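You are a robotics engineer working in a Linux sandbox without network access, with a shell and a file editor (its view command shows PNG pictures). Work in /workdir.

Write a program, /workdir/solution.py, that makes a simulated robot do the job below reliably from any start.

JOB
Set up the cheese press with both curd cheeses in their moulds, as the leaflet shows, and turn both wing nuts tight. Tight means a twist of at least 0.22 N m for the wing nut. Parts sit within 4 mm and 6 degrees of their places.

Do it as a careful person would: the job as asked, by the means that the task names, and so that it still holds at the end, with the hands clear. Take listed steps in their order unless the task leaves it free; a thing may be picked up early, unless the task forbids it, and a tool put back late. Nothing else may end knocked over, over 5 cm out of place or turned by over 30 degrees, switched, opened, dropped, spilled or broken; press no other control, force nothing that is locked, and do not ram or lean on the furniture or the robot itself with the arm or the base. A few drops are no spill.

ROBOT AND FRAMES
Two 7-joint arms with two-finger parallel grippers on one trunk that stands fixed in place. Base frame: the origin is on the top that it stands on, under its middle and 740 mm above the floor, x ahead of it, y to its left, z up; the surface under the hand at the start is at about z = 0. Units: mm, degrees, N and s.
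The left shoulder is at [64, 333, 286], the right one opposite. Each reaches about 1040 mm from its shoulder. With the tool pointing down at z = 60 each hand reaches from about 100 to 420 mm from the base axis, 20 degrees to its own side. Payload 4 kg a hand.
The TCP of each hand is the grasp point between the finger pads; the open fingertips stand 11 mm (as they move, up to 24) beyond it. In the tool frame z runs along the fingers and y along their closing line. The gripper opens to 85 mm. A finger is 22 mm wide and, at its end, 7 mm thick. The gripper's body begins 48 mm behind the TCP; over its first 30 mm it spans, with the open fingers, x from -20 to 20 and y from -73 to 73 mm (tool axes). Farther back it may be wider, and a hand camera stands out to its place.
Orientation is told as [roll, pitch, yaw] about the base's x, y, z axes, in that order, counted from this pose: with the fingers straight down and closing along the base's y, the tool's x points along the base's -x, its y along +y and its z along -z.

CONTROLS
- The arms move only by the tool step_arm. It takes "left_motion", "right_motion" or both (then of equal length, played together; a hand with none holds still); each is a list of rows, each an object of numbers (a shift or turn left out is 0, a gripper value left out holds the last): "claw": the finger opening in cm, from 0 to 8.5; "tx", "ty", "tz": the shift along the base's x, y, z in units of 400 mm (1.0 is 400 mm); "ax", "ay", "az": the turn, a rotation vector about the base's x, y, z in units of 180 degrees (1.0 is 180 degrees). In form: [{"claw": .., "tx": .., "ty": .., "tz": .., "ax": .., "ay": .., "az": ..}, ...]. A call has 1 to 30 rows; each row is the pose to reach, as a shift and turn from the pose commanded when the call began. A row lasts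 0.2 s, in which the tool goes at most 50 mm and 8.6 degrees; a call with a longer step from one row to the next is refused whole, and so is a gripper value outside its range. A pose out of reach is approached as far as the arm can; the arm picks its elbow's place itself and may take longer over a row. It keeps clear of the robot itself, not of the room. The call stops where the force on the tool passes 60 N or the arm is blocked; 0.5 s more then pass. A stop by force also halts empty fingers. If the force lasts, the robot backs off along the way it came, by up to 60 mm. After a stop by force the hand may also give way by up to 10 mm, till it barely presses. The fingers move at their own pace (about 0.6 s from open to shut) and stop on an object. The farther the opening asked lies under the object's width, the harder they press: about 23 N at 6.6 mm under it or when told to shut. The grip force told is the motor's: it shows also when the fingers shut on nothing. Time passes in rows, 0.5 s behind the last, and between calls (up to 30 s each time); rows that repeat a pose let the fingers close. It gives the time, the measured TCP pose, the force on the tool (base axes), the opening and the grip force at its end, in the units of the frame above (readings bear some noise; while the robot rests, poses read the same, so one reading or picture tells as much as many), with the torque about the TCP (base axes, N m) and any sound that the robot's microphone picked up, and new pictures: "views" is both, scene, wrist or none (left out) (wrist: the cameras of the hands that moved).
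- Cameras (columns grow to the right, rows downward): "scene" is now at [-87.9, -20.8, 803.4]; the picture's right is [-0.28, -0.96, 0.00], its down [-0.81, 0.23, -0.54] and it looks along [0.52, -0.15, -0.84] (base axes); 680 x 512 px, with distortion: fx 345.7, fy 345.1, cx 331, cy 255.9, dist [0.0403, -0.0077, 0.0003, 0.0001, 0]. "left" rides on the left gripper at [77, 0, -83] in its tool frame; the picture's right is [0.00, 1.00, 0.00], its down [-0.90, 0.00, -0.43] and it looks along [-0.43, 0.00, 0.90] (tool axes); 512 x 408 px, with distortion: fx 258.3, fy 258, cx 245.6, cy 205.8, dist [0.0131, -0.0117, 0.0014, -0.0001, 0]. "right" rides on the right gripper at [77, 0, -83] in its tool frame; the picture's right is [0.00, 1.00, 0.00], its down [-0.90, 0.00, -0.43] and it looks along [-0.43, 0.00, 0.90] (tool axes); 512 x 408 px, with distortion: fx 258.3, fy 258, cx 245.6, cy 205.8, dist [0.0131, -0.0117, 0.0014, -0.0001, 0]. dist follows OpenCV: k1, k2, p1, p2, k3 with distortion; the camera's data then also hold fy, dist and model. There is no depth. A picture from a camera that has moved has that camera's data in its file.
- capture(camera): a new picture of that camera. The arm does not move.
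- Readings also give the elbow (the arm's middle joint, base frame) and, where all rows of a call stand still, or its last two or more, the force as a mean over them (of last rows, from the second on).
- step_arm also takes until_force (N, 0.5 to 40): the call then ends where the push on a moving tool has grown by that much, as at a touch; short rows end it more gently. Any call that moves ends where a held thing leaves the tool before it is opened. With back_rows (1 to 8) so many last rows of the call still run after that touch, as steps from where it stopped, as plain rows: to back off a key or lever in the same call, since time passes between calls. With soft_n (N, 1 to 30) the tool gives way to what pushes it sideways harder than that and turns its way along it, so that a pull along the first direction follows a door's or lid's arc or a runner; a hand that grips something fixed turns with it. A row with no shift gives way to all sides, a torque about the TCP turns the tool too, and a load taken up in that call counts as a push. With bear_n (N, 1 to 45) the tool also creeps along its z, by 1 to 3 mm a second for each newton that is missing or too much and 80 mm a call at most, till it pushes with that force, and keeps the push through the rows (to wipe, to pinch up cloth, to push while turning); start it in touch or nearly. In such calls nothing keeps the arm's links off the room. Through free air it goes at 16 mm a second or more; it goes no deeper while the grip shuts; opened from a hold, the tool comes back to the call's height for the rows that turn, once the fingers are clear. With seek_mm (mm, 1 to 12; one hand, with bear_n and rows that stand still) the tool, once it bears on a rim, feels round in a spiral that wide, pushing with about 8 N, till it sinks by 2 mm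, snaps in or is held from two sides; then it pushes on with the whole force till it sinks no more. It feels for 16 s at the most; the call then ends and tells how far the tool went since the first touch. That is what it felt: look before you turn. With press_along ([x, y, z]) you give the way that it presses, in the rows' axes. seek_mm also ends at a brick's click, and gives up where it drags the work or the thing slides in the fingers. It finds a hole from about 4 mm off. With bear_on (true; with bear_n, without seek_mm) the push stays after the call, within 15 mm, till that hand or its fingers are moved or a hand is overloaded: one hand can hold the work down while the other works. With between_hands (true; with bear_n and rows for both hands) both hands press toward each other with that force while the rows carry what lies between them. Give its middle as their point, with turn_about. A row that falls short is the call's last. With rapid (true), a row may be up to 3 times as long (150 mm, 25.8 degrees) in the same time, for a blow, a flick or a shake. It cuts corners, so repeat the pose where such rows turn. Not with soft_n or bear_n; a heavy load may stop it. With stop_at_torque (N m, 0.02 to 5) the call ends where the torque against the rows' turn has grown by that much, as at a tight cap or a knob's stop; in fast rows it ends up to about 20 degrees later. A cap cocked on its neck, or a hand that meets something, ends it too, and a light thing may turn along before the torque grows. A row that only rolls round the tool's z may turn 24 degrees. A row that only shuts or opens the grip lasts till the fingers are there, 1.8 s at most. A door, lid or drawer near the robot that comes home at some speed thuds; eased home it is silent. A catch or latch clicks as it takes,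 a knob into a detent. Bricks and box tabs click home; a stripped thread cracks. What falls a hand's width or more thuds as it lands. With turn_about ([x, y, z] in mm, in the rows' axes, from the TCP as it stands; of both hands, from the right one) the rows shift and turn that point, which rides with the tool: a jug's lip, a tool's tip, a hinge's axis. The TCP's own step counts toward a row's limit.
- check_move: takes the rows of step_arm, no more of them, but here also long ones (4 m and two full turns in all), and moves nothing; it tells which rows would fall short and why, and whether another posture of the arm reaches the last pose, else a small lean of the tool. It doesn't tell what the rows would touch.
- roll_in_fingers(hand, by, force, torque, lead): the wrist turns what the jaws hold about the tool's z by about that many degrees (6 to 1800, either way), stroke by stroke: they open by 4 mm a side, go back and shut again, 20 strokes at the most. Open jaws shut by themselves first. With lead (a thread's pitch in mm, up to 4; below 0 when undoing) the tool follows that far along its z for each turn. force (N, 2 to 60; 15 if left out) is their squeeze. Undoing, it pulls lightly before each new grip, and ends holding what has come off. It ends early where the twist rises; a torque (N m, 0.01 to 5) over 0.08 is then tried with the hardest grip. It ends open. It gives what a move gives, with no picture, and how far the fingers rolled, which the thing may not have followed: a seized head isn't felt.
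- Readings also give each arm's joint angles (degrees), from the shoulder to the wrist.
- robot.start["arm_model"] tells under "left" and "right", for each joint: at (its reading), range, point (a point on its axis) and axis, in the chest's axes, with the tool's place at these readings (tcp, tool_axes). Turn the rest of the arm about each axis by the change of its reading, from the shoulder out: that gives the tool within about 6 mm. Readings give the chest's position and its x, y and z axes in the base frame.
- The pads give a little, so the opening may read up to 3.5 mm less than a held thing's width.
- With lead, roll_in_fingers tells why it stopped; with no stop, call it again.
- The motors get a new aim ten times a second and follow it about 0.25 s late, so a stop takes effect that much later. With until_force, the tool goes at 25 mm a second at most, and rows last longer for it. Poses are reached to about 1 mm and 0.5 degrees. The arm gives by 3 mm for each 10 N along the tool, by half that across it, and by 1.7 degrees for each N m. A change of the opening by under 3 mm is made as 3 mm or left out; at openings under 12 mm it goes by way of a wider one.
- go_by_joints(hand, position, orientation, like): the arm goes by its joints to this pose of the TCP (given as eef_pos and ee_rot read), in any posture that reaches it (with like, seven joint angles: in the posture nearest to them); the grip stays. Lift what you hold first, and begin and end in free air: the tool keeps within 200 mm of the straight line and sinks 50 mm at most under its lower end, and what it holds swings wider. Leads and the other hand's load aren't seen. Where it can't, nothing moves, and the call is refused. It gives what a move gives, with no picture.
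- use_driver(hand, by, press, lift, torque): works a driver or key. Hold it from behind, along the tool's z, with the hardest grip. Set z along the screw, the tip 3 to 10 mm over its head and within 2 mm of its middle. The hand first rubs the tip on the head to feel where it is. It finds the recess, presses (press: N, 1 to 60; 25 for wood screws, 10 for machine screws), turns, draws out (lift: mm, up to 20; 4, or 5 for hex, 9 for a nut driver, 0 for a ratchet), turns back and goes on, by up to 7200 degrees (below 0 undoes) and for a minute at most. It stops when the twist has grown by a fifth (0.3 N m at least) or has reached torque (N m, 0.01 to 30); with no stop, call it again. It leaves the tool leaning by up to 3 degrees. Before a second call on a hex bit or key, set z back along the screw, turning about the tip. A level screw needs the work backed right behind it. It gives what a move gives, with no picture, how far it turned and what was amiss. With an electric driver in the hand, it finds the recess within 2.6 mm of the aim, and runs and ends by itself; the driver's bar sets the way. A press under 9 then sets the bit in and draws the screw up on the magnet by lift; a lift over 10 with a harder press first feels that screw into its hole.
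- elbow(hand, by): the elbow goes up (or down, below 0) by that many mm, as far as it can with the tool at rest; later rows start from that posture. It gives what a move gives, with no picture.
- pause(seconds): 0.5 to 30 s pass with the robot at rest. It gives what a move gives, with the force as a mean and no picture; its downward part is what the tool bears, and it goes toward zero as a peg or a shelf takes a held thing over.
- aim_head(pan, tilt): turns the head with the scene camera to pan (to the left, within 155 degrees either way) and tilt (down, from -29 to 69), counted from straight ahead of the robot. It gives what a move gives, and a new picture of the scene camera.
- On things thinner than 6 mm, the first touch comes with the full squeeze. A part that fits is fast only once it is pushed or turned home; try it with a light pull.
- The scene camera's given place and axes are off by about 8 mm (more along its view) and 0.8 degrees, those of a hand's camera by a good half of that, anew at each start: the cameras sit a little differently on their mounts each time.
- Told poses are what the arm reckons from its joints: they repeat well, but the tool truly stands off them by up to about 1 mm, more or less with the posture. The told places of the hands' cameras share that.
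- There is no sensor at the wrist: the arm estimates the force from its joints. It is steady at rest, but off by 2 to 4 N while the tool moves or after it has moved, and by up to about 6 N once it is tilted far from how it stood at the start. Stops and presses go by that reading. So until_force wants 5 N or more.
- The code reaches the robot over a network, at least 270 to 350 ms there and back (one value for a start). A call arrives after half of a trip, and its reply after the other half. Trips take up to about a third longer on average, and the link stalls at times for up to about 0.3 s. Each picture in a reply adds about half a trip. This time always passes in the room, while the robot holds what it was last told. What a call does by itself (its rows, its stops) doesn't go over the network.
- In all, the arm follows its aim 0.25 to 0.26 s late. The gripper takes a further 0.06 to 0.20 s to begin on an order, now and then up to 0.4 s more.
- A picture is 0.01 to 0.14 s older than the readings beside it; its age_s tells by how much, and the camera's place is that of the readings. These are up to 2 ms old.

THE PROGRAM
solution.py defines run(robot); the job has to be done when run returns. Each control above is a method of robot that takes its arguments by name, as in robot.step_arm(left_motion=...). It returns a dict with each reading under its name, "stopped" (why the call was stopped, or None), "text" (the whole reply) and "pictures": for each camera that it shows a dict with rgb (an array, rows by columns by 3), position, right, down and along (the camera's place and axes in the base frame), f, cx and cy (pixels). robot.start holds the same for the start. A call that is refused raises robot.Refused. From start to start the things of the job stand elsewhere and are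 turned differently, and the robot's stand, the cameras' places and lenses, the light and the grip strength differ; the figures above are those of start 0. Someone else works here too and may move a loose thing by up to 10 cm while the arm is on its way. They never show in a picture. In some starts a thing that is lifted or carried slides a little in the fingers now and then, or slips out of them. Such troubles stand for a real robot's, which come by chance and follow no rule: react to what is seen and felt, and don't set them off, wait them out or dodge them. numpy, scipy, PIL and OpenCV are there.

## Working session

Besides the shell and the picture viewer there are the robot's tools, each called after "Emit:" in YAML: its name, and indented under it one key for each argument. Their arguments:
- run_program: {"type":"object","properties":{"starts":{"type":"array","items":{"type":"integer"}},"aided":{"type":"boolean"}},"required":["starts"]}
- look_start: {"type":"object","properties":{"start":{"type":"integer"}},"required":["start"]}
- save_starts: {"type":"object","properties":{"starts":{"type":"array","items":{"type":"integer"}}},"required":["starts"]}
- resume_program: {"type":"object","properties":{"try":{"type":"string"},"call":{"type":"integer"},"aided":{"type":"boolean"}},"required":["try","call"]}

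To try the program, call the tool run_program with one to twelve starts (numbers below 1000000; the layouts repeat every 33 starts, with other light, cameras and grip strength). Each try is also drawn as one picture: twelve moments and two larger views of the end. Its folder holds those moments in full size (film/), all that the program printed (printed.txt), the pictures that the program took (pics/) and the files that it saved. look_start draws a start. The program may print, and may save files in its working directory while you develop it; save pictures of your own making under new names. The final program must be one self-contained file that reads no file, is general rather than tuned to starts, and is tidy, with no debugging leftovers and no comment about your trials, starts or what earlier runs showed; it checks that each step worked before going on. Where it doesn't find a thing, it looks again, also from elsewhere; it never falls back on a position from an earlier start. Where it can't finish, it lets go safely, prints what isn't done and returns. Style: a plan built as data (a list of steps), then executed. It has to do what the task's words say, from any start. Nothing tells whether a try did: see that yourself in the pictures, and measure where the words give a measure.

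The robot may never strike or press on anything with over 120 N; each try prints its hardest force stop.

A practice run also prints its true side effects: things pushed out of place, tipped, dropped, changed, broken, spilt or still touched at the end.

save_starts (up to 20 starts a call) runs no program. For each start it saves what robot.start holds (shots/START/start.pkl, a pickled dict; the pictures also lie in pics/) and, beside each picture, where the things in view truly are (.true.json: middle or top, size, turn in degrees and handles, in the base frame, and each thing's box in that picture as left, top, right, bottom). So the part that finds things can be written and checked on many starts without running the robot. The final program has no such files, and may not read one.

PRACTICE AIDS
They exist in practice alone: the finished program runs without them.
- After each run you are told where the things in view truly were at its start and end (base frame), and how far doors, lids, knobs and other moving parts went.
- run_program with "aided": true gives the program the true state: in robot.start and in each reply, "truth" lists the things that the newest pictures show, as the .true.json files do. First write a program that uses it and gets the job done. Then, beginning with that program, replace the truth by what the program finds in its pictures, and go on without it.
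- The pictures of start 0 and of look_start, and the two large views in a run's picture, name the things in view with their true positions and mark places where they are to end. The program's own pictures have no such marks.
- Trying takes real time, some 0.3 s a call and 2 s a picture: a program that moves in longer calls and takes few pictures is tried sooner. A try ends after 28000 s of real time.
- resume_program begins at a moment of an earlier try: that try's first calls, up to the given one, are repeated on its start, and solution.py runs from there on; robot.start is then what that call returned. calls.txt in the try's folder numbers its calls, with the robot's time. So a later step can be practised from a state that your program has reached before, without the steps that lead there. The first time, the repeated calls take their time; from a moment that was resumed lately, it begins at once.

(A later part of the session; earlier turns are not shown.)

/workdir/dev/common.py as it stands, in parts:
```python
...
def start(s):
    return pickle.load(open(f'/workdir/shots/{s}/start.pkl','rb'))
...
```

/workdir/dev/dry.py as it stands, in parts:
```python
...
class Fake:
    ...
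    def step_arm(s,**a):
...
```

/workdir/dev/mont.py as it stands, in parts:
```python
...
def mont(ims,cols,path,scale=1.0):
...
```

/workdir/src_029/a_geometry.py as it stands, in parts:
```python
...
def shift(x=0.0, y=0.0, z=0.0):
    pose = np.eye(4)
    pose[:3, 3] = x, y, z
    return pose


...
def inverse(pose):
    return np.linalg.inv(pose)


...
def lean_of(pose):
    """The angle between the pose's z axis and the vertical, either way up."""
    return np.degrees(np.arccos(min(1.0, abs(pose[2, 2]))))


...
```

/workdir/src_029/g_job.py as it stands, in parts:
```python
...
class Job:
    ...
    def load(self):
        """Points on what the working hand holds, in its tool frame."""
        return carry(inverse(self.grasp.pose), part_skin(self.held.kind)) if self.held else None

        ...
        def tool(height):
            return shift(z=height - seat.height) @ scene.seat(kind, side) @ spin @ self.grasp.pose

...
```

Emit:
run_program:
  starts: [212,213,214,215,216,217,218,219,220,221,222]

```text
start 212: the program ran to its end; ended at 1627 s after 541 calls; force stops 0; side effects: none; picture: runs/030_start212/film.png
truly, at the start (base frame, mm): cheese press base middle [336.0, -103.0, 80.0], turned 42.0 degrees; whey tray middle [170.0, 120.0, 9.0], turned -48.0 degrees; wooden press bar middle [639.0, -223.0, 8.0], turned 140.0 degrees; red top bar middle [807.0, -154.0, 6.0], turned -40.0 degrees; cheese mould middle [394.0, 136.0, 24.0], turned -155.0 degrees; curd cheese middle [645.0, -382.0, 17.0], turned 148.0 degrees; wooden follower middle [109.0, 9.0, 14.0], turned -154.0 degrees; press spring middle [499.0, -430.0, 12.0], turned -178.0 degrees; cheese mould middle [-67.0, 134.0, 24.0], turned 20.0 degrees;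 curd cheese middle [382.0, -288.0, 17.0], turned 91.0 degrees; wooden follower middle [306.0, 321.0, 14.0], turned -119.0 degrees; press spring middle [745.0, -205.0, 12.0], turned 9.0 degrees; wing nut middle [266.0, 210.0, 9.0], turned -102.0 degrees; wing nut middle [543.0, 0.0, 9.0], turned -142.0 degrees; cheese press leaflet middle [577.0, 191.0, 133.0], turned -47.0 degrees; curd board middle [541.0, -258.0, 5.0], turned -45.0 degrees
truly, at the end (base frame, mm): cheese press base middle [336.0, -103.0, 80.0], turned 42.0 degrees; whey tray middle [337.0, -103.0, 33.0], turned 42.0 degrees; wooden press bar middle [336.0, -102.0, 102.0], turned 42.0 degrees; red top bar middle [337.0, -103.0, 140.0], turned -138.0 degrees; cheese mould middle [367.0, -76.0, 52.0], turned -144.0 degrees; wooden follower middle [308.0, -129.0, 80.0], turned 173.0 degrees; press spring middle [411.0, -35.0, 122.0], turned -140.0 degrees; cheese mould middle [308.0, -129.0, 52.0], turned -119.0 degrees; wooden follower middle [367.0, -75.0, 80.0], turned 147.0 degrees; press spring middle [262.0, -169.0, 121.0], turned 21.0 degrees; wing nut middle [412.0, -35.0, 155.0], turned 10.0 degrees; wing nut middle [260.0, -171.0, 154.0], turned -106.0 degrees
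set the tray in its place: the right arm was stopped: stopped in row 7 (right hand): the held thing left the tool; the commanded pose is now the measured one
set the second cheese in its place: the right arm was stopped: stopped in row 3 (right hand): the held thing left the tool; the commanded pose is now the measured one
set the second cheese in its place: the right arm was stopped: stopped in row 3 (right hand): the held thing left the tool; the commanded pose is now the measured one
set the wooden bar in its place: the right arm was stopped: stopped in row 7 (right hand): the held thing left the tool; the commanded pose is now the measured one
set the wooden bar in its place: the right arm was stopped: stopped in row 7 (right hand): the held thing left the tool; the commanded pose is now the measured one
set the second spring in its place: the right arm was stopped: stopped (right hand): the held thing left the tool; the commanded pose is now the measured one
The press is set up and both wing nuts are tight.

start 213: the program ran to its end; ended at 1200 s after 423 calls; force stops 0; side effects: none; picture: runs/030_start213/film.png
truly, at the start (base frame, mm): cheese press base middle [360.0, -79.0, 80.0], turned -170.0 degrees; whey tray middle [395.0, 138.0, 9.0], turned -91.0 degrees; wooden press bar middle [484.0, -402.0, 8.0], turned -92.0 degrees; red top bar middle [554.0, -434.0, 6.0], turned -87.0 degrees; cheese mould middle [541.0, 152.0, 24.0], turned 171.0 degrees; curd cheese middle [664.0, -494.0, 17.0], turned 59.0 degrees; wooden follower middle [416.0, 344.0, 14.0], turned -105.0 degrees; press spring middle [547.0, -247.0, 12.0], turned -169.0 degrees; cheese mould middle [202.0, 75.0, 24.0], turned 44.0 degrees; curd cheese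 middle [257.0, -237.0, 17.0], turned 90.0 degrees; wooden follower middle [593.0, 238.0, 14.0], turned -51.0 degrees; press spring middle [610.0, -369.0, 12.0], turned -167.0 degrees; wing nut middle [575.0, -111.0, 9.0], turned 108.0 degrees; wing nut middle [304.0, 86.0, 9.0], turned 60.0 degrees; curd board middle [400.0, -365.0, 5.0], turned -90.0 degrees; cheese press leaflet middle [746.0, -59.0, 133.0], turned -89.0 degrees
truly, at the end (base frame, mm): cheese press base middle [360.0, -78.0, 80.0], turned -170.0 degrees; whey tray middle [360.0, -78.0, 33.0], turned -170.0 degrees; wooden press bar middle [361.0, -79.0, 102.0], turned 10.0 degrees; red top bar middle [359.0, -79.0, 139.0], turned 10.0 degrees; cheese mould middle [321.0, -84.0, 51.0], turned -174.0 degrees; wooden follower middle [321.0, -85.0, 79.0], turned -171.0 degrees; press spring middle [459.0, -62.0, 122.0], turned -142.0 degrees; cheese mould middle [400.0, -70.0, 52.0], turned -21.0 degrees; wooden follower middle [399.0, -70.0, 80.0], turned -56.0 degrees; press spring middle [261.0, -95.0, 121.0], turned -112.0 degrees; wing nut middle [461.0, -61.0, 155.0], turned 118.0 degrees; wing nut middle [260.0, -95.0, 154.0], turned -144.0 degrees
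set the tray in its place: the tray is not where it was
set the second mould in its place: the right arm was stopped: stopped (right hand): the held thing left the tool; the commanded pose is now the measured one
The press is set up and both wing nuts are tight.

start 214: the program ran to its end; ended at 1278 s after 457 calls; force stops 0; side effects: none; picture: runs/030_start214/film.png
truly, at the start (base frame, mm): cheese press base middle [498.0, -111.0, 80.0], turned 150.0 degrees; whey tray middle [234.0, -11.0, 9.0], turned 2.0 degrees; wooden press bar middle [889.0, 83.0, 8.0], turned -175.0 degrees; red top bar middle [913.0, 163.0, 6.0], turned 178.0 degrees; cheese mould middle [37.0, 161.0, 24.0], turned -12.0 degrees; curd cheese middle [806.0, -125.0, 17.0], turned -116.0 degrees; wooden follower middle [230.0, 98.0, 14.0], turned 31.0 degrees; press spring middle [686.0, -136.0, 12.0], turned 124.0 degrees; cheese mould middle [208.0, 280.0, 24.0], turned -84.0 degrees; curd cheese middle [628.0, 136.0, 17.0], turned -16.0 degrees; wooden follower middle [430.0, 161.0, 14.0], turned -55.0 degrees; press spring middle [597.0, 66.0, 12.0], turned -109.0 degrees; wing nut middle [294.0, 275.0, 9.0], turned -46.0 degrees; wing nut middle [275.0, -122.0, 9.0], turned 101.0 degrees; cheese press leaflet middle [601.0, 332.0, 133.0], turned -2.0 degrees
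truly, at the end (base frame, mm): cheese press base middle [499.0, -110.0, 80.0], turned 151.0 degrees; whey tray middle [499.0, -110.0, 33.0], turned -29.0 degrees; wooden press bar middle [498.0, -110.0, 102.0], turned 151.0 degrees; red top bar middle [499.0, -109.0, 140.0], turned 150.0 degrees; cheese mould middle [465.0, -90.0, 52.0], turned -117.0 degrees; wooden follower middle [535.0, -128.0, 80.0], turned -43.0 degrees; cheese mould middle [535.0, -130.0, 52.0], turned -157.0 degrees; wooden follower middle [465.0, -89.0, 80.0], turned -99.0 degrees; press spring middle [411.0, -61.0, 122.0], turned -139.0 degrees; wing nut middle [587.0, -160.0, 155.0], turned 5.0 degrees; wing nut middle [410.0, -60.0, 154.0], turned 122.0 degrees; cheese press leaflet middle [601.0, 332.0, 133.0], turned -2.0 degrees
set the first cheese in its place: the left arm was stopped: stopped in row 3 (left hand): the held thing left the tool; the commanded pose is now the measured one
set the first cheese in its place: the left arm was stopped: stopped in row 3 (left hand): the held thing left the tool; the commanded pose is now the measured one
The press is set up and both wing nuts are tight.

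start 215: the program ran to its end; ended at 1222 s after 455 calls; force stops 0; side effects: none; picture: runs/030_start215/film.png
truly, at the start (base frame, mm): cheese press base middle [399.0, -144.0, 80.0], turned -90.0 degrees; whey tray middle [374.0, 103.0, 9.0], turned -4.0 degrees; wooden press bar middle [548.0, -482.0, 8.0], turned -77.0 degrees; red top bar middle [519.0, -216.0, 6.0], turned -84.0 degrees; cheese mould middle [349.0, 331.0, 24.0], turned -4.0 degrees; curd cheese middle [253.0, -573.0, 17.0], turned -101.0 degrees; wooden follower middle [534.0, 169.0, 14.0], turned -100.0 degrees; press spring middle [388.0, -632.0, 12.0], turned 82.0 degrees; cheese mould middle [559.0, 276.0, 24.0], turned -38.0 degrees; curd cheese middle [286.0, -378.0, 27.0], turned 173.0 degrees; wooden follower middle [354.0, 231.0, 14.0], turned 68.0 degrees; press spring middle [207.0, -154.0, 12.0], turned 8.0 degrees; wing nut middle [193.0, 203.0, 9.0], turned -172.0 degrees; wing nut middle [495.0, 23.0, 9.0], turned -9.0 degrees; cheese press leaflet middle [664.0, -95.0, 133.0], turned -92.0 degrees; curd board middle [269.0, -432.0, 5.0], turned -83.0 degrees
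truly, at the end (base frame, mm): cheese press base middle [399.0, -144.0, 80.0], turned -90.0 degrees; whey tray middle [400.0, -145.0, 33.0], turned -90.0 degrees; wooden press bar middle [400.0, -145.0, 102.0], turned -90.0 degrees; red top bar middle [400.0, -145.0, 140.0], turned -90.0 degrees; cheese mould middle [400.0, -106.0, 52.0], turned -108.0 degrees; wooden follower middle [401.0, -184.0, 80.0], turned -174.0 degrees; press spring middle [399.0, -44.0, 123.0], turned 99.0 degrees; cheese mould middle [401.0, -184.0, 52.0], turned -99.0 degrees; wooden follower middle [401.0, -105.0, 80.0], turned 23.0 degrees; press spring middle [401.0, -245.0, 121.0], turned 70.0 degrees; wing nut middle [399.0, -42.0, 156.0], turned 0.0 degrees; wing nut middle [400.0, -246.0, 154.0], turned 111.0 degrees; curd board middle [269.0, -432.0, 5.0], turned -83.0 degrees
set the second cheese in its place: the cheese has to be taken another way
set the wooden bar in its place: the right arm was stopped: stopped in row 7 (right hand): the held thing left the tool; the commanded pose is now the measured one
set the first spring in its place: the right arm was stopped: stopped in row 6 (right hand): the held thing left the tool; the commanded pose is now the measured one
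The press is set up and both wing nuts are tight.

start 216: the program ran to its end; ended at 1295 s after 485 calls; force stops 0; side effects: none; picture: runs/030_start216/film.png
truly, at the start (base frame, mm): cheese press base middle [462.0, -14.0, 80.0], turned 82.0 degrees; whey tray middle [422.0, 266.0, 9.0], turned -88.0 degrees; wooden press bar middle [238.0, -18.0, 8.0], turned 98.0 degrees; red top bar middle [567.0, -431.0, 6.0], turned 65.0 degrees; cheese mould middle [532.0, 451.0, 24.0], turned 80.0 degrees; curd cheese middle [522.0, -219.0, 17.0], turned 107.0 degrees; wooden follower middle [224.0, 357.0, 14.0], turned 93.0 degrees; press spring middle [347.0, -386.0, 12.0], turned -176.0 degrees; cheese mould middle [254.0, 199.0, 24.0], turned -122.0 degrees; curd cheese middle [428.0, -329.0, 27.0], turned 158.0 degrees; wooden follower middle [563.0, 235.0, 14.0], turned -9.0 degrees; press spring middle [330.0, -151.0, 12.0], turned -20.0 degrees; wing nut middle [329.0, 468.0, 9.0], turned 39.0 degrees; wing nut middle [709.0, 273.0, 9.0], turned 171.0 degrees; curd board middle [400.0, -265.0, 5.0], turned -90.0 degrees; cheese press leaflet middle [708.0, -34.0, 133.0], turned -97.0 degrees
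truly, at the end (base frame, mm): cheese press base middle [464.0, -14.0, 80.0], turned 82.0 degrees; whey tray middle [464.0, -13.0, 33.0], turned -98.0 degrees; wooden press bar middle [463.0, -14.0, 102.0], turned 82.0 degrees; red top bar middle [463.0, -13.0, 139.0], turned 81.0 degrees; cheese mould middle [470.0, 27.0, 52.0], turned -19.0 degrees; wooden follower middle [470.0, 27.0, 80.0], turned 84.0 degrees; press spring middle [448.0, -113.0, 121.0], turned -171.0 degrees; cheese mould middle [459.0, -53.0, 52.0], turned -130.0 degrees; wooden follower middle [458.0, -52.0, 80.0], turned -33.0 degrees; press spring middle [478.0, 86.0, 122.0], turned -57.0 degrees; wing nut middle [449.0, -115.0, 154.0], turned 113.0 degrees; wing nut middle [479.0, 87.0, 155.0], turned 153.0 degrees
set the first cheese in its place: the right arm was stopped: stopped (right hand): the held thing left the tool; the commanded pose is now the measured one
set the red bar in its place: the red bar jams 3 mm over its seat
set the second wing nut in its place: the wing nut is not where it was
The press is set up and both wing nuts are tight.

start 217: the program ran to its end; ended at 1100 s after 409 calls; force stops 0; side effects: none; picture: runs/030_start217/film.png
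truly, at the start (base frame, mm): cheese press base middle [240.0, -70.0, 80.0], turned 180.0 degrees; whey tray middle [328.0, 148.0, 9.0], turned 86.0 degrees; wooden press bar middle [425.0, -290.0, 8.0], turned 95.0 degrees; red top bar middle [496.0, -391.0, 6.0], turned -87.0 degrees; cheese mould middle [232.0, 300.0, 24.0], turned 38.0 degrees; curd cheese middle [448.0, 4.0, 17.0], turned -176.0 degrees; wooden follower middle [462.0, 365.0, 14.0], turned -17.0 degrees; press spring middle [482.0, -83.0, 12.0], turned -145.0 degrees; cheese mould middle [452.0, 269.0, 24.0], turned 97.0 degrees; curd cheese middle [241.0, -446.0, 17.0], turned -86.0 degrees; wooden follower middle [322.0, 437.0, 14.0], turned 169.0 degrees; press spring middle [501.0, -145.0, 12.0], turned 153.0 degrees; wing nut middle [506.0, -17.0, 9.0], turned -85.0 degrees; wing nut middle [177.0, 129.0, 9.0], turned 76.0 degrees; cheese press leaflet middle [648.0, -96.0, 133.0], turned -91.0 degrees; curd board middle [300.0, -265.0, 5.0], turned -90.0 degrees
truly, at the end (base frame, mm): cheese press base middle [239.0, -70.0, 80.0], turned 180.0 degrees; whey tray middle [239.0, -71.0, 33.0], turned 0.0 degrees; wooden press bar middle [239.0, -70.0, 102.0], turned 0.0 degrees; red top bar middle [240.0, -71.0, 139.0], turned 0.0 degrees; cheese mould middle [199.0, -70.0, 52.0], turned -21.0 degrees; wooden follower middle [279.0, -71.0, 80.0], turned -17.0 degrees; press spring middle [340.0, -71.0, 122.0], turned -157.0 degrees; cheese mould middle [279.0, -72.0, 52.0], turned 7.0 degrees; wooden follower middle [199.0, -71.0, 79.0], turned 35.0 degrees; press spring middle [136.0, -69.0, 121.0], turned 127.0 degrees; wing nut middle [137.0, -70.0, 154.0], turned 124.0 degrees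; wing nut middle [341.0, -71.0, 155.0], turned -2.0 degrees
The press is set up and both wing nuts are tight.

start 218: the program ran to its end; ended at 1128 s after 413 calls; force stops 0; side effects: none; picture: runs/030_start218/film.png
truly, at the start (base frame, mm): cheese press base middle [369.0, -110.0, 80.0], turned 50.0 degrees; whey tray middle [346.0, 146.0, 9.0], turned 171.0 degrees; wooden press bar middle [495.0, -400.0, 8.0], turned -90.0 degrees; red top bar middle [573.0, -208.0, 6.0], turned 76.0 degrees; cheese mould middle [566.0, 60.0, 24.0], turned -123.0 degrees; curd cheese middle [311.0, -379.0, 23.0], turned -61.0 degrees; wooden follower middle [459.0, 273.0, 14.0], turned 107.0 degrees; press spring middle [551.0, -376.0, 12.0], turned 46.0 degrees; cheese mould middle [591.0, 223.0, 24.0], turned 79.0 degrees; curd cheese middle [391.0, -543.0, 17.0], turned -115.0 degrees; wooden follower middle [647.0, 345.0, 14.0], turned 150.0 degrees; press spring middle [573.0, -603.0, 12.0], turned 175.0 degrees; wing nut middle [465.0, 370.0, 9.0], turned 61.0 degrees; wing nut middle [211.0, 140.0, 9.0], turned -71.0 degrees; curd board middle [374.0, -389.0, 5.0], turned -128.0 degrees; cheese press leaflet middle [736.0, -96.0, 133.0], turned -88.0 degrees
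truly, at the end (base frame, mm): cheese press base middle [370.0, -111.0, 80.0], turned 50.0 degrees; whey tray middle [370.0, -111.0, 33.0], turned -130.0 degrees; wooden press bar middle [370.0, -110.0, 102.0], turned 50.0 degrees; red top bar middle [371.0, -111.0, 140.0], turned 50.0 degrees; cheese mould middle [395.0, -82.0, 52.0], turned -163.0 degrees; wooden follower middle [344.0, -141.0, 80.0], turned 8.0 degrees; cheese mould middle [344.0, -141.0, 52.0], turned 24.0 degrees; wooden follower middle [395.0, -81.0, 80.0], turned 50.0 degrees; wing nut middle [304.0, -189.0, 155.0], turned -74.0 degrees; wing nut middle [436.0, -33.0, 155.0], turned -98.0 degrees
The press is set up and both wing nuts are tight.

start 219: the program ran to its end; ended at 1115 s after 406 calls; force stops 0; side effects: none; picture: runs/030_start219/film.png
truly, at the start (base frame, mm): cheese press base middle [375.0, -136.0, 80.0], turned 175.0 degrees; whey tray middle [298.0, 205.0, 9.0], turned 0.0 degrees; wooden press bar middle [295.0, -366.0, 8.0], turned -106.0 degrees; red top bar middle [545.0, -393.0, 6.0], turned -101.0 degrees; cheese mould middle [469.0, 156.0, 24.0], turned -78.0 degrees; curd cheese middle [415.0, -432.0, 27.0], turned -49.0 degrees; wooden follower middle [560.0, 297.0, 14.0], turned 137.0 degrees; press spring middle [445.0, -497.0, 12.0], turned 135.0 degrees; cheese mould middle [558.0, 20.0, 24.0], turned 152.0 degrees; curd cheese middle [649.0, -434.0, 17.0], turned -167.0 degrees; wooden follower middle [405.0, 19.0, 14.0], turned 147.0 degrees; press spring middle [401.0, -526.0, 12.0], turned 73.0 degrees; wing nut middle [468.0, 264.0, 9.0], turned -84.0 degrees; wing nut middle [543.0, 181.0, 9.0], turned 139.0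 degrees; curd board middle [400.0, -365.0, 5.0], turned -90.0 degrees; cheese press leaflet middle [749.0, -74.0, 133.0], turned -90.0 degrees
truly, at the end (base frame, mm): cheese press base middle [374.0, -136.0, 80.0], turned 174.0 degrees; whey tray middle [373.0, -136.0, 33.0], turned -5.0 degrees; wooden press bar middle [374.0, -136.0, 102.0], turned 174.0 degrees; red top bar middle [375.0, -135.0, 139.0], turned -6.0 degrees; cheese mould middle [333.0, -132.0, 52.0], turned -129.0 degrees; wooden follower middle [334.0, -133.0, 80.0], turned 72.0 degrees; press spring middle [474.0, -145.0, 121.0], turned -137.0 degrees; cheese mould middle [414.0, -141.0, 52.0], turned 116.0 degrees; wooden follower middle [414.0, -141.0, 79.0], turned 142.0 degrees; press spring middle [273.0, -127.0, 122.0], turned 110.0 degrees; wing nut middle [476.0, -146.0, 154.0], turned 172.0 degrees; wing nut middle [273.0, -126.0, 155.0], turned -83.0 degrees
set the wooden bar in its place: the wooden bar is not where it was
The press is set up and both wing nuts are tight.

start 220: the program ran to its end; ended at 1157 s after 433 calls; force stops 0; side effects: none; picture: runs/030_start220/film.png
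truly, at the start (base frame, mm): cheese press base middle [384.0, -167.0, 80.0], turned -90.0 degrees; whey tray middle [173.0, 22.0, 9.0], turned 63.0 degrees; wooden press bar middle [438.0, -474.0, 8.0], turned -94.0 degrees; red top bar middle [613.0, -434.0, 6.0], turned 136.0 degrees; cheese mould middle [511.0, -125.0, 24.0], turned 77.0 degrees; curd cheese middle [207.0, -568.0, 17.0], turned -161.0 degrees; wooden follower middle [477.0, 32.0, 14.0], turned 73.0 degrees; press spring middle [337.0, -689.0, 12.0], turned -43.0 degrees; cheese mould middle [512.0, 242.0, 24.0], turned -132.0 degrees; curd cheese middle [262.0, -191.0, 17.0], turned -143.0 degrees; wooden follower middle [415.0, 173.0, 14.0], turned -157.0 degrees; press spring middle [266.0, -450.0, 12.0], turned 132.0 degrees; wing nut middle [176.0, 310.0, 9.0], turned -55.0 degrees; wing nut middle [377.0, 28.0, 9.0], turned -106.0 degrees; curd board middle [350.0, -415.0, 5.0], turned -90.0 degrees; cheese press leaflet middle [690.0, -95.0, 133.0], turned -94.0 degrees
truly, at the end (base frame, mm): cheese press base middle [384.0, -167.0, 80.0], turned -90.0 degrees; whey tray middle [385.0, -167.0, 33.0], turned 90.0 degrees; wooden press bar middle [384.0, -167.0, 102.0], turned -90.0 degrees; red top bar middle [384.0, -168.0, 140.0], turned 90.0 degrees; cheese mould middle [385.0, -127.0, 52.0], turned 107.0 degrees; wooden follower middle [385.0, -127.0, 80.0], turned 88.0 degrees; press spring middle [384.0, -67.0, 122.0], turned 83.0 degrees; cheese mould middle [385.0, -208.0, 52.0], turned 154.0 degrees; curd cheese middle [386.0, -126.0, 49.0], turned -155.0 degrees; wooden follower middle [386.0, -208.0, 80.0], turned -171.0 degrees; press spring middle [385.0, -268.0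, 122.0], turned -178.0 degrees; wing nut middle [170.0, 326.0, 9.0], turned -47.0 degrees; wing nut middle [384.0, -65.0, 162.0], turned -120.0 degrees
set the second cheese in its place: the fingers missed the cheese
set the second spring in its place: the right arm was stopped: stopped in row 7 (right hand): the held thing left the tool; the commanded pose is now the measured one
set the red bar in its place: the right arm was stopped: stopped (right hand): the held thing left the tool; the commanded pose is now the measured one
set the red bar in its place: the red bar has left the fingers
set the second wing nut in its place: the fingers missed the wing nut
set the second wing nut in its place: the fingers missed the wing nut
set the second wing nut in its place: the fingers missed the wing nut
set the second wing nut in its place: the fingers missed the wing nut
Not done: set the second wing nut in its place; turn the first wing nut down to the bar; turn the second wing nut tight; turn the first wing nut tight; try the second wing nut again

start 221: the program ran to its end; ended at 1166 s after 428 calls; force stops 0; side effects: none; picture: runs/030_start221/film.png
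truly, at the start (base frame, mm): cheese press base middle [404.0, 49.0, 80.0], turned -135.0 degrees; whey tray middle [388.0, 308.0, 9.0], turned -67.0 degrees; wooden press bar middle [205.0, -198.0, 8.0], turned -136.0 degrees; red top bar middle [264.0, -231.0, 6.0], turned -132.0 degrees; cheese mould middle [699.0, 384.0, 24.0], turned -117.0 degrees; curd cheese middle [177.0, -7.0, 27.0], turned -17.0 degrees; wooden follower middle [532.0, 413.0, 14.0], turned -155.0 degrees; press spring middle [200.0, -436.0, 12.0], turned 51.0 degrees; cheese mould middle [569.0, 173.0, 24.0], turned -73.0 degrees; curd cheese middle [293.0, -332.0, 17.0], turned -46.0 degrees; wooden follower middle [807.0, 139.0, 14.0], turned -125.0 degrees; press spring middle [30.0, -255.0, 12.0], turned -51.0 degrees; wing nut middle [245.0, 88.0, 9.0], turned 157.0 degrees; wing nut middle [730.0, 36.0, 9.0], turned -16.0 degrees; cheese press leaflet middle [573.0, -177.0, 133.0], turned -133.0 degrees; curd board middle [153.0, -85.0, 5.0], turned -106.0 degrees
truly, at the end (base frame, mm): cheese press base middle [403.0, 49.0, 80.0], turned -135.0 degrees; whey tray middle [403.0, 50.0, 33.0], turned -135.0 degrees; wooden press bar middle [404.0, 48.0, 102.0], turned -135.0 degrees; red top bar middle [403.0, 48.0, 140.0], turned -135.0 degrees; cheese mould middle [376.0, 22.0, 52.0], turned -162.0 degrees; wooden follower middle [431.0, 78.0, 80.0], turned 160.0 degrees; cheese mould middle [431.0, 78.0, 52.0], turned -135.0 degrees; wooden follower middle [376.0, 21.0, 80.0], turned -110.0 degrees; wing nut middle [475.0, 121.0, 155.0], turned -179.0 degrees; wing nut middle [331.0, -23.0, 154.0], turned 79.0 degrees
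The press is set up and both wing nuts are tight.

start 222: the program ran to its end; ended at 1178 s after 427 calls; force stops 0; side effects: none; picture: runs/030_start222/film.png
truly, at the start (base frame, mm): cheese press base middle [278.0, 120.0, 80.0], turned 147.0 degrees; whey tray middle [408.0, 375.0, 9.0], turned 16.0 degrees; wooden press bar middle [201.0, -209.0, 8.0], turned -142.0 degrees; red top bar middle [260.0, -293.0, 6.0], turned -138.0 degrees; cheese mould middle [568.0, 65.0, 24.0], turned 13.0 degrees; curd cheese middle [-89.0, -135.0, 17.0], turned -102.0 degrees; wooden follower middle [613.0, 300.0, 14.0], turned -55.0 degrees; press spring middle [28.0, -162.0, 12.0], turned 38.0 degrees; cheese mould middle [514.0, 256.0, 24.0], turned -17.0 degrees; curd cheese middle [125.0, -107.0, 27.0], turned 136.0 degrees; wooden follower middle [773.0, 282.0, 14.0], turned -154.0 degrees; press spring middle [42.0, -215.0, 12.0], turned 140.0 degrees; wing nut middle [770.0, 126.0, 9.0], turned -57.0 degrees; wing nut middle [839.0, 114.0, 9.0], turned -151.0 degrees; cheese press leaflet middle [624.0, -144.0, 133.0], turned -133.0 degrees; curd board middle [164.0, -96.0, 5.0], turned -135.0 degrees
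truly, at the end (base frame, mm): cheese press base middle [278.0, 119.0, 80.0], turned 147.0 degrees; whey tray middle [278.0, 119.0, 33.0], turned -33.0 degrees; wooden press bar middle [279.0, 119.0, 102.0], turned 147.0 degrees; red top bar middle [279.0, 119.0, 140.0], turned -33.0 degrees; cheese mould middle [312.0, 98.0, 52.0], turned -21.0 degrees; wooden follower middle [312.0, 98.0, 79.0], turned -58.0 degrees; cheese mould middle [244.0, 139.0, 52.0], turned -79.0 degrees; wooden follower middle [245.0, 139.0, 80.0], turned -63.0 degrees; wing nut middle [193.0, 175.0, 156.0], turned 157.0 degrees; wing nut middle [364.0, 63.0, 154.0], turned -156.0 degrees
The press is set up and both wing nuts are tight.
```

```bash
cd /workdir
cat > /tmp/q.py <<'E'
import sys,json,glob,cv2,numpy as np; sys.path.insert(0,'/workdir/dev'); from mont import mont
fs=sorted(f for f in glob.glob('/workdir/runs/030_start220/pics/*.json') if 'true' not in f)[-13:]; ims=[]
for f in fs:
    j=json.load(open(f)); print(f.split('/')[-1],np.round(j['position']),np.round(j['along'],2))
    im=cv2.imread(f[:-4]+'png')[:,:,::-1].copy(); im=(255*(im/np.percentile(im,99.7)).clip(0,1)**0.8).astype(np.uint8); cv2.putText(im,f.split('/')[-1][:-5],(3,24),0,.8,(255,0,0),2); ims.append(im)
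mont(ims[1:13],4,'/workdir/v/c60.png',0.75)
E
python3 /tmp/q.py; tail -62 runs/030_start220/calls.txt | awk '{printf "%s:%.1f:%s ", $1,$2-p,substr($4,1,4); p=$2}'; echo; grep -h "TROUBLE.*left the\|TROUBLE.*not in the fingers" runs/02[034]_*/trace.txt | cut -c1-130
```

```text
428_right.json [166. 324. 164.] [-0.04  0.06 -1.  ]
436_right.json [182. 302. 202.] [ 0. -0. -1.]
438_right.json [302. 238. 139.] [-0.67  0.38 -0.64]
441_right.json [184. 303. 214.] [-0.05  0.06 -1.  ]
443_right.json [164. 328. 164.] [-0.05  0.07 -1.  ]
451_right.json [179. 307. 202.] [ 0.   -0.01 -1.  ]
453_right.json [299. 243. 138.] [-0.67  0.38 -0.64]
455_right.json [185. 307. 215.] [-0.05  0.06 -1.  ]
457_right.json [164. 333. 164.] [-0.05  0.06 -1.  ]
466_right.json [180. 312. 202.] [ 0.   -0.01 -1.  ]
468_right.json [300. 247. 139.] [-0.67  0.38 -0.64]
470_right.json [183. 312. 214.] [-0.06  0.06 -1.  ]
472_right.json [160. 335. 165.] [-0.06  0.06 -1.  ]
372:982.3:capt 373:1.7:step 374:0.4:capt 375:4.0:step 376:1.6:step 377:1.4:step 378:2.1:step 379:0.3:capt 380:1.2:step 381:6.3:go_b 382:0.3:capt 383:3.6:step 384:0.3:capt 385:2.8:step 386:1.8:step 387:1.8:step 388:1.5:step 389:2.0:step 390:3.0:step 391:2.8:go_b 392:0.4:capt 393:9.5:go_b 394:0.4:capt 395:14.3:go_b 396:0.2:capt 397:3.7:step 398:0.2:capt 399:2.8:step 400:1.8:step 401:2.2:step 402:1.5:step 403:2.0:step 404:3.0:step 405:2.5:go_b 406:0.4:capt 407:9.5:go_b 408:0.3:capt 409:14.4:go_b 410:0.4:capt 411:3.6:step 412:0.3:capt 413:2.6:step 414:1.8:step 415:1.6:step 416:1.4:step 417:1.8:step 418:3.1:step 419:2.6:go_b 420:0.3:capt 421:9.7:go_b 422:0.3:capt 423:13.8:go_b 424:0.3:capt 425:3.5:step 426:0.3:capt 427:2.5:step 428:1.8:step 429:1.9:step 430:3.8:go_b 431:3.4:go_b 432:2.6:go_b 433:2.7:go_b 
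469 TROUBLE set the first follower in its place the left arm was stopped: stopped (left hand): the held thing left the tool; the c
688 TROUBLE set the first spring in its place the left arm was stopped: stopped in row 7 (left hand): the held thing left the tool
788 TROUBLE set the first wing nut in its place the wing nut is not in the fingers as it should be
960 TROUBLE set the first wing nut in its place the right arm was stopped: stopped in row 7 (right hand): the held thing left the 
1075 TROUBLE set the second wing nut in its place the left arm was stopped: stopped in row 5 (left hand): the held thing left the 
566 TROUBLE set the wooden bar in its place the right arm was stopped: stopped in row 7 (right hand): the held thing left the tool
567 TROUBLE set the wooden bar in its place the right arm was stopped: stopped in row 1 (right hand): the held thing left the tool
434 TROUBLE set the second cheese in its place the right arm was stopped: stopped (right hand): the held thing left the tool; the 
412 TROUBLE set the second cheese in its place the right arm was stopped: stopped in row 7 (right hand): the held thing left the t
691 TROUBLE set the second spring in its place the left arm was stopped: stopped in row 7 (left hand): the held thing left the too
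747 TROUBLE set the second spring in its place the left arm was stopped: stopped (left hand): the held thing left the tool; the co
647 TROUBLE set the second spring in its place the right arm was stopped: stopped in row 7 (right hand): the held thing left the t
706 TROUBLE set the second spring in its place the left arm was stopped: stopped in row 6 (left hand): the held thing left the too
337 TROUBLE set the second mould in its place the left arm was stopped: stopped (left hand): the held thing left the tool; the com
820 TROUBLE set the first wing nut in its place the right arm was stopped: stopped (right hand): the held thing left the tool; the
684 TROUBLE set the second spring in its place the right arm was stopped: stopped in row 7 (right hand): the held thing left the t
```

View /workdir/v/c60.png

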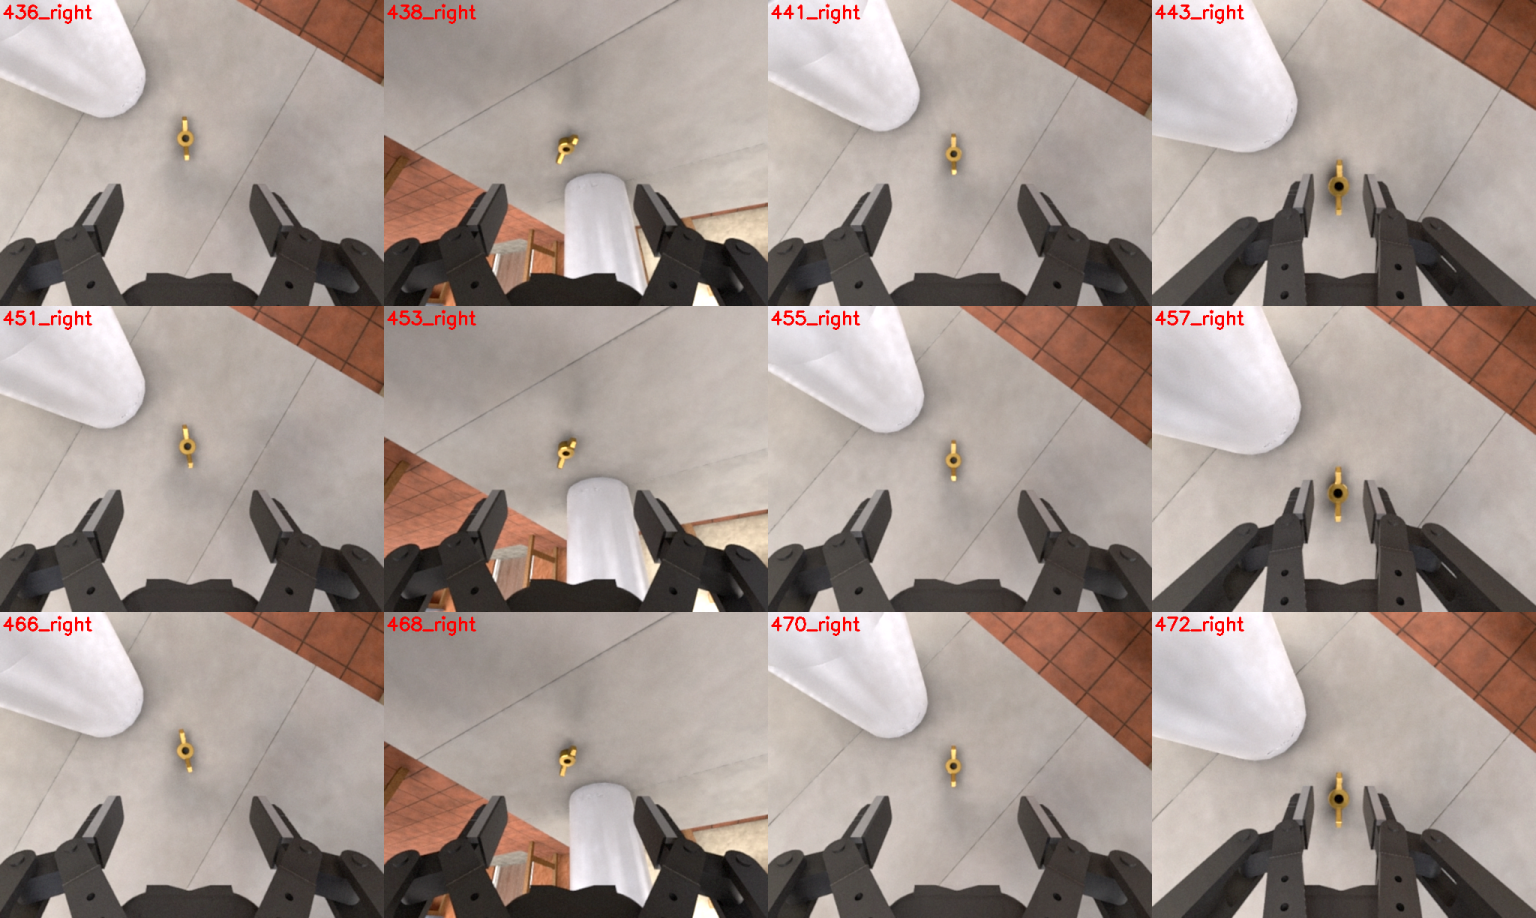

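```bash
cd /workdir; cat > solution.py <<'E'
import numpy as np
def show(tag, r):
    print(tag, r["right_eef_pos"], r["right_ee_rot"], "w", r["right_width"], "g", r["right_grasp_force"], "F", r["right_ft_force"], r.get("stopped"), r["right_joint angles"],
          [(t["centre"], t["yaw"], t["tilt"]) for t in r.get("truth") or [] if t["name"] == "wing nut"][:2])
    print("   ", [l for l in r["text"].splitlines() if "right_" not in l and "left_" not in l][:6] if "text" in r else "")
def run(robot):
    show("start", robot.start)
    show("still", robot.step_arm(right_motion=[{}] * 2, views="wrist"))
    show("shut", robot.step_arm(right_motion=[{"claw": 0.0}, {}, {}], views="wrist"))
    show("shut2", robot.step_arm(right_motion=[{"claw": 0.0}, {}, {}], views="wrist"))
    show("up", robot.step_arm(right_motion=[{"tz": 0.02 * i} for i in range(1, 4)], views="wrist"))
E
```

```text
(no output)
```

Emit:
resume_program:
  try: "030_start220"
  call: 399
  aided: true

```text
start 220: the program ran to its end; ended at 1059 s after 4 calls; force stops 0; side effects: none; picture: runs/031_start220/film.png
truly, at the start (base frame, mm): cheese press base middle [384.0, -167.0, 80.0], turned -90.0 degrees; whey tray middle [173.0, 22.0, 9.0], turned 63.0 degrees; wooden press bar middle [438.0, -474.0, 8.0], turned -94.0 degrees; red top bar middle [613.0, -434.0, 6.0], turned 136.0 degrees; cheese mould middle [511.0, -125.0, 24.0], turned 77.0 degrees; curd cheese middle [207.0, -568.0, 17.0], turned -161.0 degrees; wooden follower middle [477.0, 32.0, 14.0], turned 73.0 degrees; press spring middle [337.0, -689.0, 12.0], turned -43.0 degrees; cheese mould middle [512.0, 242.0, 24.0], turned -132.0 degrees; curd cheese middle [262.0, -191.0, 17.0], turned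 -143.0 degrees; wooden follower middle [415.0, 173.0, 14.0], turned -157.0 degrees; press spring middle [266.0, -450.0, 12.0], turned 132.0 degrees; wing nut middle [176.0, 310.0, 9.0], turned -55.0 degrees; wing nut middle [377.0, 28.0, 9.0], turned -106.0 degrees; curd board middle [350.0, -415.0, 5.0], turned -90.0 degrees; cheese press leaflet middle [690.0, -95.0, 133.0], turned -94.0 degrees
truly, at the end (base frame, mm): cheese press base middle [384.0, -167.0, 80.0], turned -90.0 degrees; whey tray middle [385.0, -167.0, 33.0], turned 90.0 degrees; wooden press bar middle [384.0, -167.0, 102.0], turned -90.0 degrees; red top bar middle [384.0, -168.0, 140.0], turned 90.0 degrees; cheese mould middle [385.0, -127.0, 52.0], turned 107.0 degrees; wooden follower middle [385.0, -127.0, 80.0], turned 88.0 degrees; press spring middle [384.0, -67.0, 122.0], turned 83.0 degrees; cheese mould middle [385.0, -208.0, 52.0], turned 154.0 degrees; curd cheese middle [386.0, -126.0, 49.0], turned -155.0 degrees; wooden follower middle [386.0, -208.0, 80.0], turned -171.0 degrees; wing nut middle [175.0, 320.0, 9.0], turned -58.0 degrees; wing nut middle [384.0, -65.0, 162.0], turned -120.0 degrees
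start [178.5, 308.9, 33.3] [0.0, 30.2, -56.2] w 35.6 g 0.1 F [-0.9, -0.7, 2.2] None [66.1, 53.9, -3.4, 84.3, -44.6, 32.2, 92.5] [([174.0, 315.0, 9.0], -57.0, 0), ([384.0, -65.0, 162.0], -120.0, 0)]
    ['time: 1052.7', "right joints allow a turn about the tool's z of: [280.0, -160.0]", 'chest position: [0.1, -0.2, 285.8]', 'chest axes: [[1.0, 0.0, 0.0], [0.0, 1.0, 0.0], [0.0, 0.0, 1.0]]', 'head pan, tilt: [-13.6, 60.4]']
still [178.2, 309.2, 34.1] [0.0, 30.2, -56.2] w 35.6 g 0.1 F [-0.8, -0.5, 2.4] None [66.1, 53.8, -3.3, 84.3, -44.6, 32.2, 92.5] [([174.0, 315.0, 9.0], -57.0, 0), ([384.0, -65.0, 162.0], -120.0, 0)]
    ['time: 1053.9', "right joints allow a turn about the tool's z of: [280.0, -160.0]", 'chest position: [0.1, -0.2, 285.8]', 'chest axes: [[1.0, 0.0, 0.0], [0.0, 1.0, 0.0], [0.0, 0.0, 1.0]]', 'head pan, tilt: [-13.6, 60.4]']
shut [177.5, 309.8, 36.8] [0.1, 30.3, -56.1] w 0.0 g 31.3 F [-1.5, -1.1, 6.3] None [66.1, 53.6, -3.4, 84.3, -44.6, 32.3, 92.5] [([175.0, 320.0, 9.0], -58.0, 0), ([384.0, -65.0, 162.0], -120.0, 0)]
    ['time: 1055.9', "right joints allow a turn about the tool's z of: [280.0, -160.0]", 'chest position: [0.1, -0.2, 285.8]', 'chest axes: [[1.0, 0.0, 0.0], [0.0, 1.0, 0.0], [0.0, 0.0, 1.0]]', 'head pan, tilt: [-13.6, 60.4]']
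shut2 [177.5, 309.8, 36.8] [0.1, 30.3, -56.1] w 0.0 g 30.6 F [-1.4, -1.0, 6.4] None [66.1, 53.6, -3.4, 84.3, -44.6, 32.3, 92.5] [([175.0, 320.0, 9.0], -58.0, 0), ([384.0, -65.0, 162.0], -120.0, 0)]
    ['time: 1057.5', "right joints allow a turn about the tool's z of: [280.0, -160.0]", 'chest position: [0.1, -0.2, 285.8]', 'chest axes: [[1.0, 0.0, 0.0], [0.0, 1.0, 0.0], [0.0, 0.0, 1.0]]', 'head pan, tilt: [-13.6, 60.4]']
up [178.5, 309.3, 52.5] [0.1, 30.2, -56.2] w 0.0 g 32.9 F [-1.1, -1.6, 2.1] stopped in row 3 (right hand): the held thing left the tool; the commanded pose is now the measured one [66.6, 51.9, -2.4, 84.1, -43.5, 34.1, 90.6] [([175.0, 320.0, 9.0], -58.0, 0), ([384.0, -65.0, 162.0], -120.0, 0)]
    ['time: 1058.8', "right joints allow a turn about the tool's z of: [280.0, -160.0]", 'chest position: [0.1, -0.2, 285.8]', 'chest axes: [[1.0, 0.0, 0.0], [0.0, 1.0, 0.0], [0.0, 0.0, 1.0]]', 'head pan, tilt: [-13.6, 60.4]', 'stopped in row 3 (right hand): the held thing left the tool; the commanded pose is now the measured one']
```

```bash
cd /workdir; for f in runs/031_start220/pics/*.json; do case $f in *true*) ;; *) echo $f $(cut -c1-40 $f);; esac; done | tail -4; cat > solution.py <<'E'
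import numpy as np
def show(tag, r):
    p = r.get("pictures", {}).get("right")
    print(tag, r["right_eef_pos"], r["right_ee_rot"], "F", r["right_ft_force"], r.get("stopped"), r["right_joint angles"], r["right_elbow"], p and np.round(p["position"], 1))
    print("   ", [l for l in r.get("text", "").splitlines() if not l.startswith(("right_", "left_", "chest", "head", "time")) and "joints allow" not in l])
def run(robot):
    show("start", robot.start)
    print(robot.start.get("left_joint angles"), robot.start.get("left_eef_pos"))
    rows = [{"tz": -25 / 400 * i / 7} for i in range(1, 8)]
    print(robot.check_move(right_motion=rows)["text"][:600])
    show("down", robot.step_arm(right_motion=rows, until_force=8, views="wrist"))
    show("more", robot.step_arm(right_motion=[{"tz": -2 / 400}] * 2, until_force=8, views="wrist"))
    show("more", robot.step_arm(right_motion=[{"tz": -2 / 400}] * 2, until_force=8, views="wrist"))
E
```

```text
runs/031_start220/pics/446_right.json {"position": [165.0, 329.4, 139.4], "rig
runs/031_start220/pics/447_right.json {"position": [164.5, 329.7, 142.0], "rig
runs/031_start220/pics/448_right.json {"position": [164.5, 329.7, 142.0], "rig
runs/031_start220/pics/449_right.json {"position": [165.3, 329.6, 157.9], "rig
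```

Emit:
resume_program:
  try: "030_start220"
  call: 398
  aided: true

```text
start 220: the program ran to its end; ended at 1056 s after 4 calls; force stops 0; side effects: none; picture: runs/032_start220/film.png
truly, at the start (base frame, mm): cheese press base middle [384.0, -167.0, 80.0], turned -90.0 degrees; whey tray middle [173.0, 22.0, 9.0], turned 63.0 degrees; wooden press bar middle [438.0, -474.0, 8.0], turned -94.0 degrees; red top bar middle [613.0, -434.0, 6.0], turned 136.0 degrees; cheese mould middle [511.0, -125.0, 24.0], turned 77.0 degrees; curd cheese middle [207.0, -568.0, 17.0], turned -161.0 degrees; wooden follower middle [477.0, 32.0, 14.0], turned 73.0 degrees; press spring middle [337.0, -689.0, 12.0], turned -43.0 degrees; cheese mould middle [512.0, 242.0, 24.0], turned -132.0 degrees; curd cheese middle [262.0, -191.0, 17.0], turned -143.0 degrees; wooden follower middle [415.0, 173.0, 14.0], turned -157.0 degrees; press spring middle [266.0, -450.0, 12.0], turned 132.0 degrees; wing nut middle [176.0, 310.0, 9.0], turned -55.0 degrees; wing nut middle [377.0, 28.0, 9.0], turned -106.0 degrees; curd board middle [350.0, -415.0, 5.0], turned -90.0 degrees; cheese press leaflet middle [690.0, -95.0, 133.0], turned -94.0 degrees
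truly, at the end (base frame, mm): cheese press base middle [384.0, -167.0, 80.0], turned -90.0 degrees; whey tray middle [385.0, -167.0, 33.0], turned 90.0 degrees; wooden press bar middle [384.0, -167.0, 102.0], turned -90.0 degrees; red top bar middle [384.0, -168.0, 140.0], turned 90.0 degrees; cheese mould middle [385.0, -127.0, 52.0], turned 107.0 degrees; wooden follower middle [385.0, -127.0, 80.0], turned 88.0 degrees; press spring middle [384.0, -67.0, 122.0], turned 83.0 degrees; cheese mould middle [385.0, -208.0, 52.0], turned 154.0 degrees; curd cheese middle [386.0, -126.0, 49.0], turned -155.0 degrees; wooden follower middle [386.0, -208.0, 80.0], turned -171.0 degrees; wing nut middle [174.0, 315.0, 9.0], turned -57.0 degrees; wing nut middle [384.0, -65.0, 162.0], turned -120.0 degrees
start [178.1, 308.2, 58.3] [0.0, 30.2, -55.7] F [0.0, -1.1, 1.1] None [66.9, 51.3, -1.7, 84.0, -43.7, 35.2, 90.8] [194.0, -30.1, 548.9] [164.3 328.6 163.9]
    ['taken']
[-78.4, -5.2, 6.1, 100.2, 0.4, 84.9, -25.4] [85.4, 605.6, 367.9]
every row is in reach
down [178.4, 308.4, 33.3] [0.0, 30.2, -55.7] F [-1.7, -0.6, 2.4] None [65.9, 53.9, -3.4, 84.1, -44.4, 32.5, 92.9] [204.0, -21.9, 534.0] [165.1 328.6 138.8]
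    []
more [178.4, 308.3, 31.8] [0.0, 30.2, -55.7] F [-2.1, 0.2, 1.6] None [65.9, 54.1, -3.5, 84.2, -44.5, 32.3, 93.0] [204.0, -21.1, 532.9] [165.  328.8 137.1]
    []
more [178.3, 308.4, 29.7] [0.0, 30.2, -55.7] F [-0.5, -2.4, 1.9] None [65.8, 54.3, -3.7, 84.2, -44.5, 32.1, 93.2] [204.9, -20.9, 532.0] [164.8 328.6 135.1]
    []
```

```bash
cd /workdir; cat > /tmp/q.py <<'E'
import sys,json,glob,cv2,numpy as np; sys.path.insert(0,'/workdir/dev'); from mont import mont
ims=[]
for n in (446,447,449):
    im=cv2.imread(f'/workdir/runs/031_start220/pics/{n}_right.png')[190:350,165:325,::-1]; ims.append(cv2.resize((255*(im/np.percentile(im,99.7)).clip(0,1)**0.7).astype(np.uint8),None,fx=3,fy=3,interpolation=cv2.INTER_CUBIC))
mont(ims,3,'/workdir/v/c60.png')
from common import *; from load import load
S=load()
import glob,os
rows=[]
for d in sorted(glob.glob('/workdir/runs/024_*'))[:12]:
    f=open(d+'/log.pkl','rb')
    while f.peek(1):
        l=pickle.load(f); h=l['hand']; p=l['pic']; r=l['readings']
        told=S.shift(*p['position']); told[:3,:3]=np.transpose([p['right'],p['down'],p['along']]); tool=told@S.inverse(S.CAMERA)
        rows.append([int(d.split('start')[1]),h=='left',*r[h+'_eef_pos'],*(tool[:3,3]-r[h+'_eef_pos']),S.lean_of(tool@S.DOWN),*r[h+'_joint angles']])
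rows=np.array(rows); np.save('/tmp/rows.npy',rows); np.set_printoptions(precision=1,suppress=True,linewidth=200)
print(np.percentile(rows[:,5:8],[0,1,5,50,95,99,100],axis=0).T)
print(rows[np.argsort(rows[:,7])[:8]])
E
python3 /tmp/q.py
```

```text
[[-1.6 -1.4 -1.1 -0.2  0.6  1.   1.4]
 [-1.6 -1.  -0.7  0.   0.8  1.1  1.7]
 [-1.9 -1.  -0.7 -0.2  0.3  0.5  1. ]]
[[ 129.     1.   351.8 -334.1   74.1   -1.2    1.5   -1.9   15.1   66.8   58.7   -0.2   56.2    2.4   50.1   -8.1]
 [ 131.     1.   244.9 -266.6  116.6   -0.4   -0.2   -1.7    0.    73.    52.4    0.8   59.4   -0.7   68.4 -102.1]
 [ 125.     1.   803.1  151.8   72.6   -0.3    0.3   -1.2   15.    13.6   65.3    1.3   41.4   -2.    58.3    2.7]
 [ 131.     0.   385.3  -64.3  225.    -0.7    0.1   -1.2    0.1   67.8   22.3   40.1   99.4  -16.1   64.   -82.5]
 [ 131.     0.   144.8 -596.7  290.5   -1.1   -0.    -1.1    0.7  -65.9   -2.5    6.5  112.2    0.2   70.1 -107.7]
 [ 129.     1.   160.9  524.6  290.5    0.9   -0.3   -1.1    0.   -60.5  -10.9    1.7  119.3    0.5   71.6 -118. ]
 [ 123.     1.   249.9 -303.8   51.8   -0.4    1.1   -1.1    0.    73.8   61.9    1.6   51.1   -1.6   66.9   65.8]
 [ 124.     1.   428.3 -150.7   71.8   -0.6    0.8   -1.1    0.8   51.1   53.1   -2.1   67.1    1.3   60.2   37. ]]
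```

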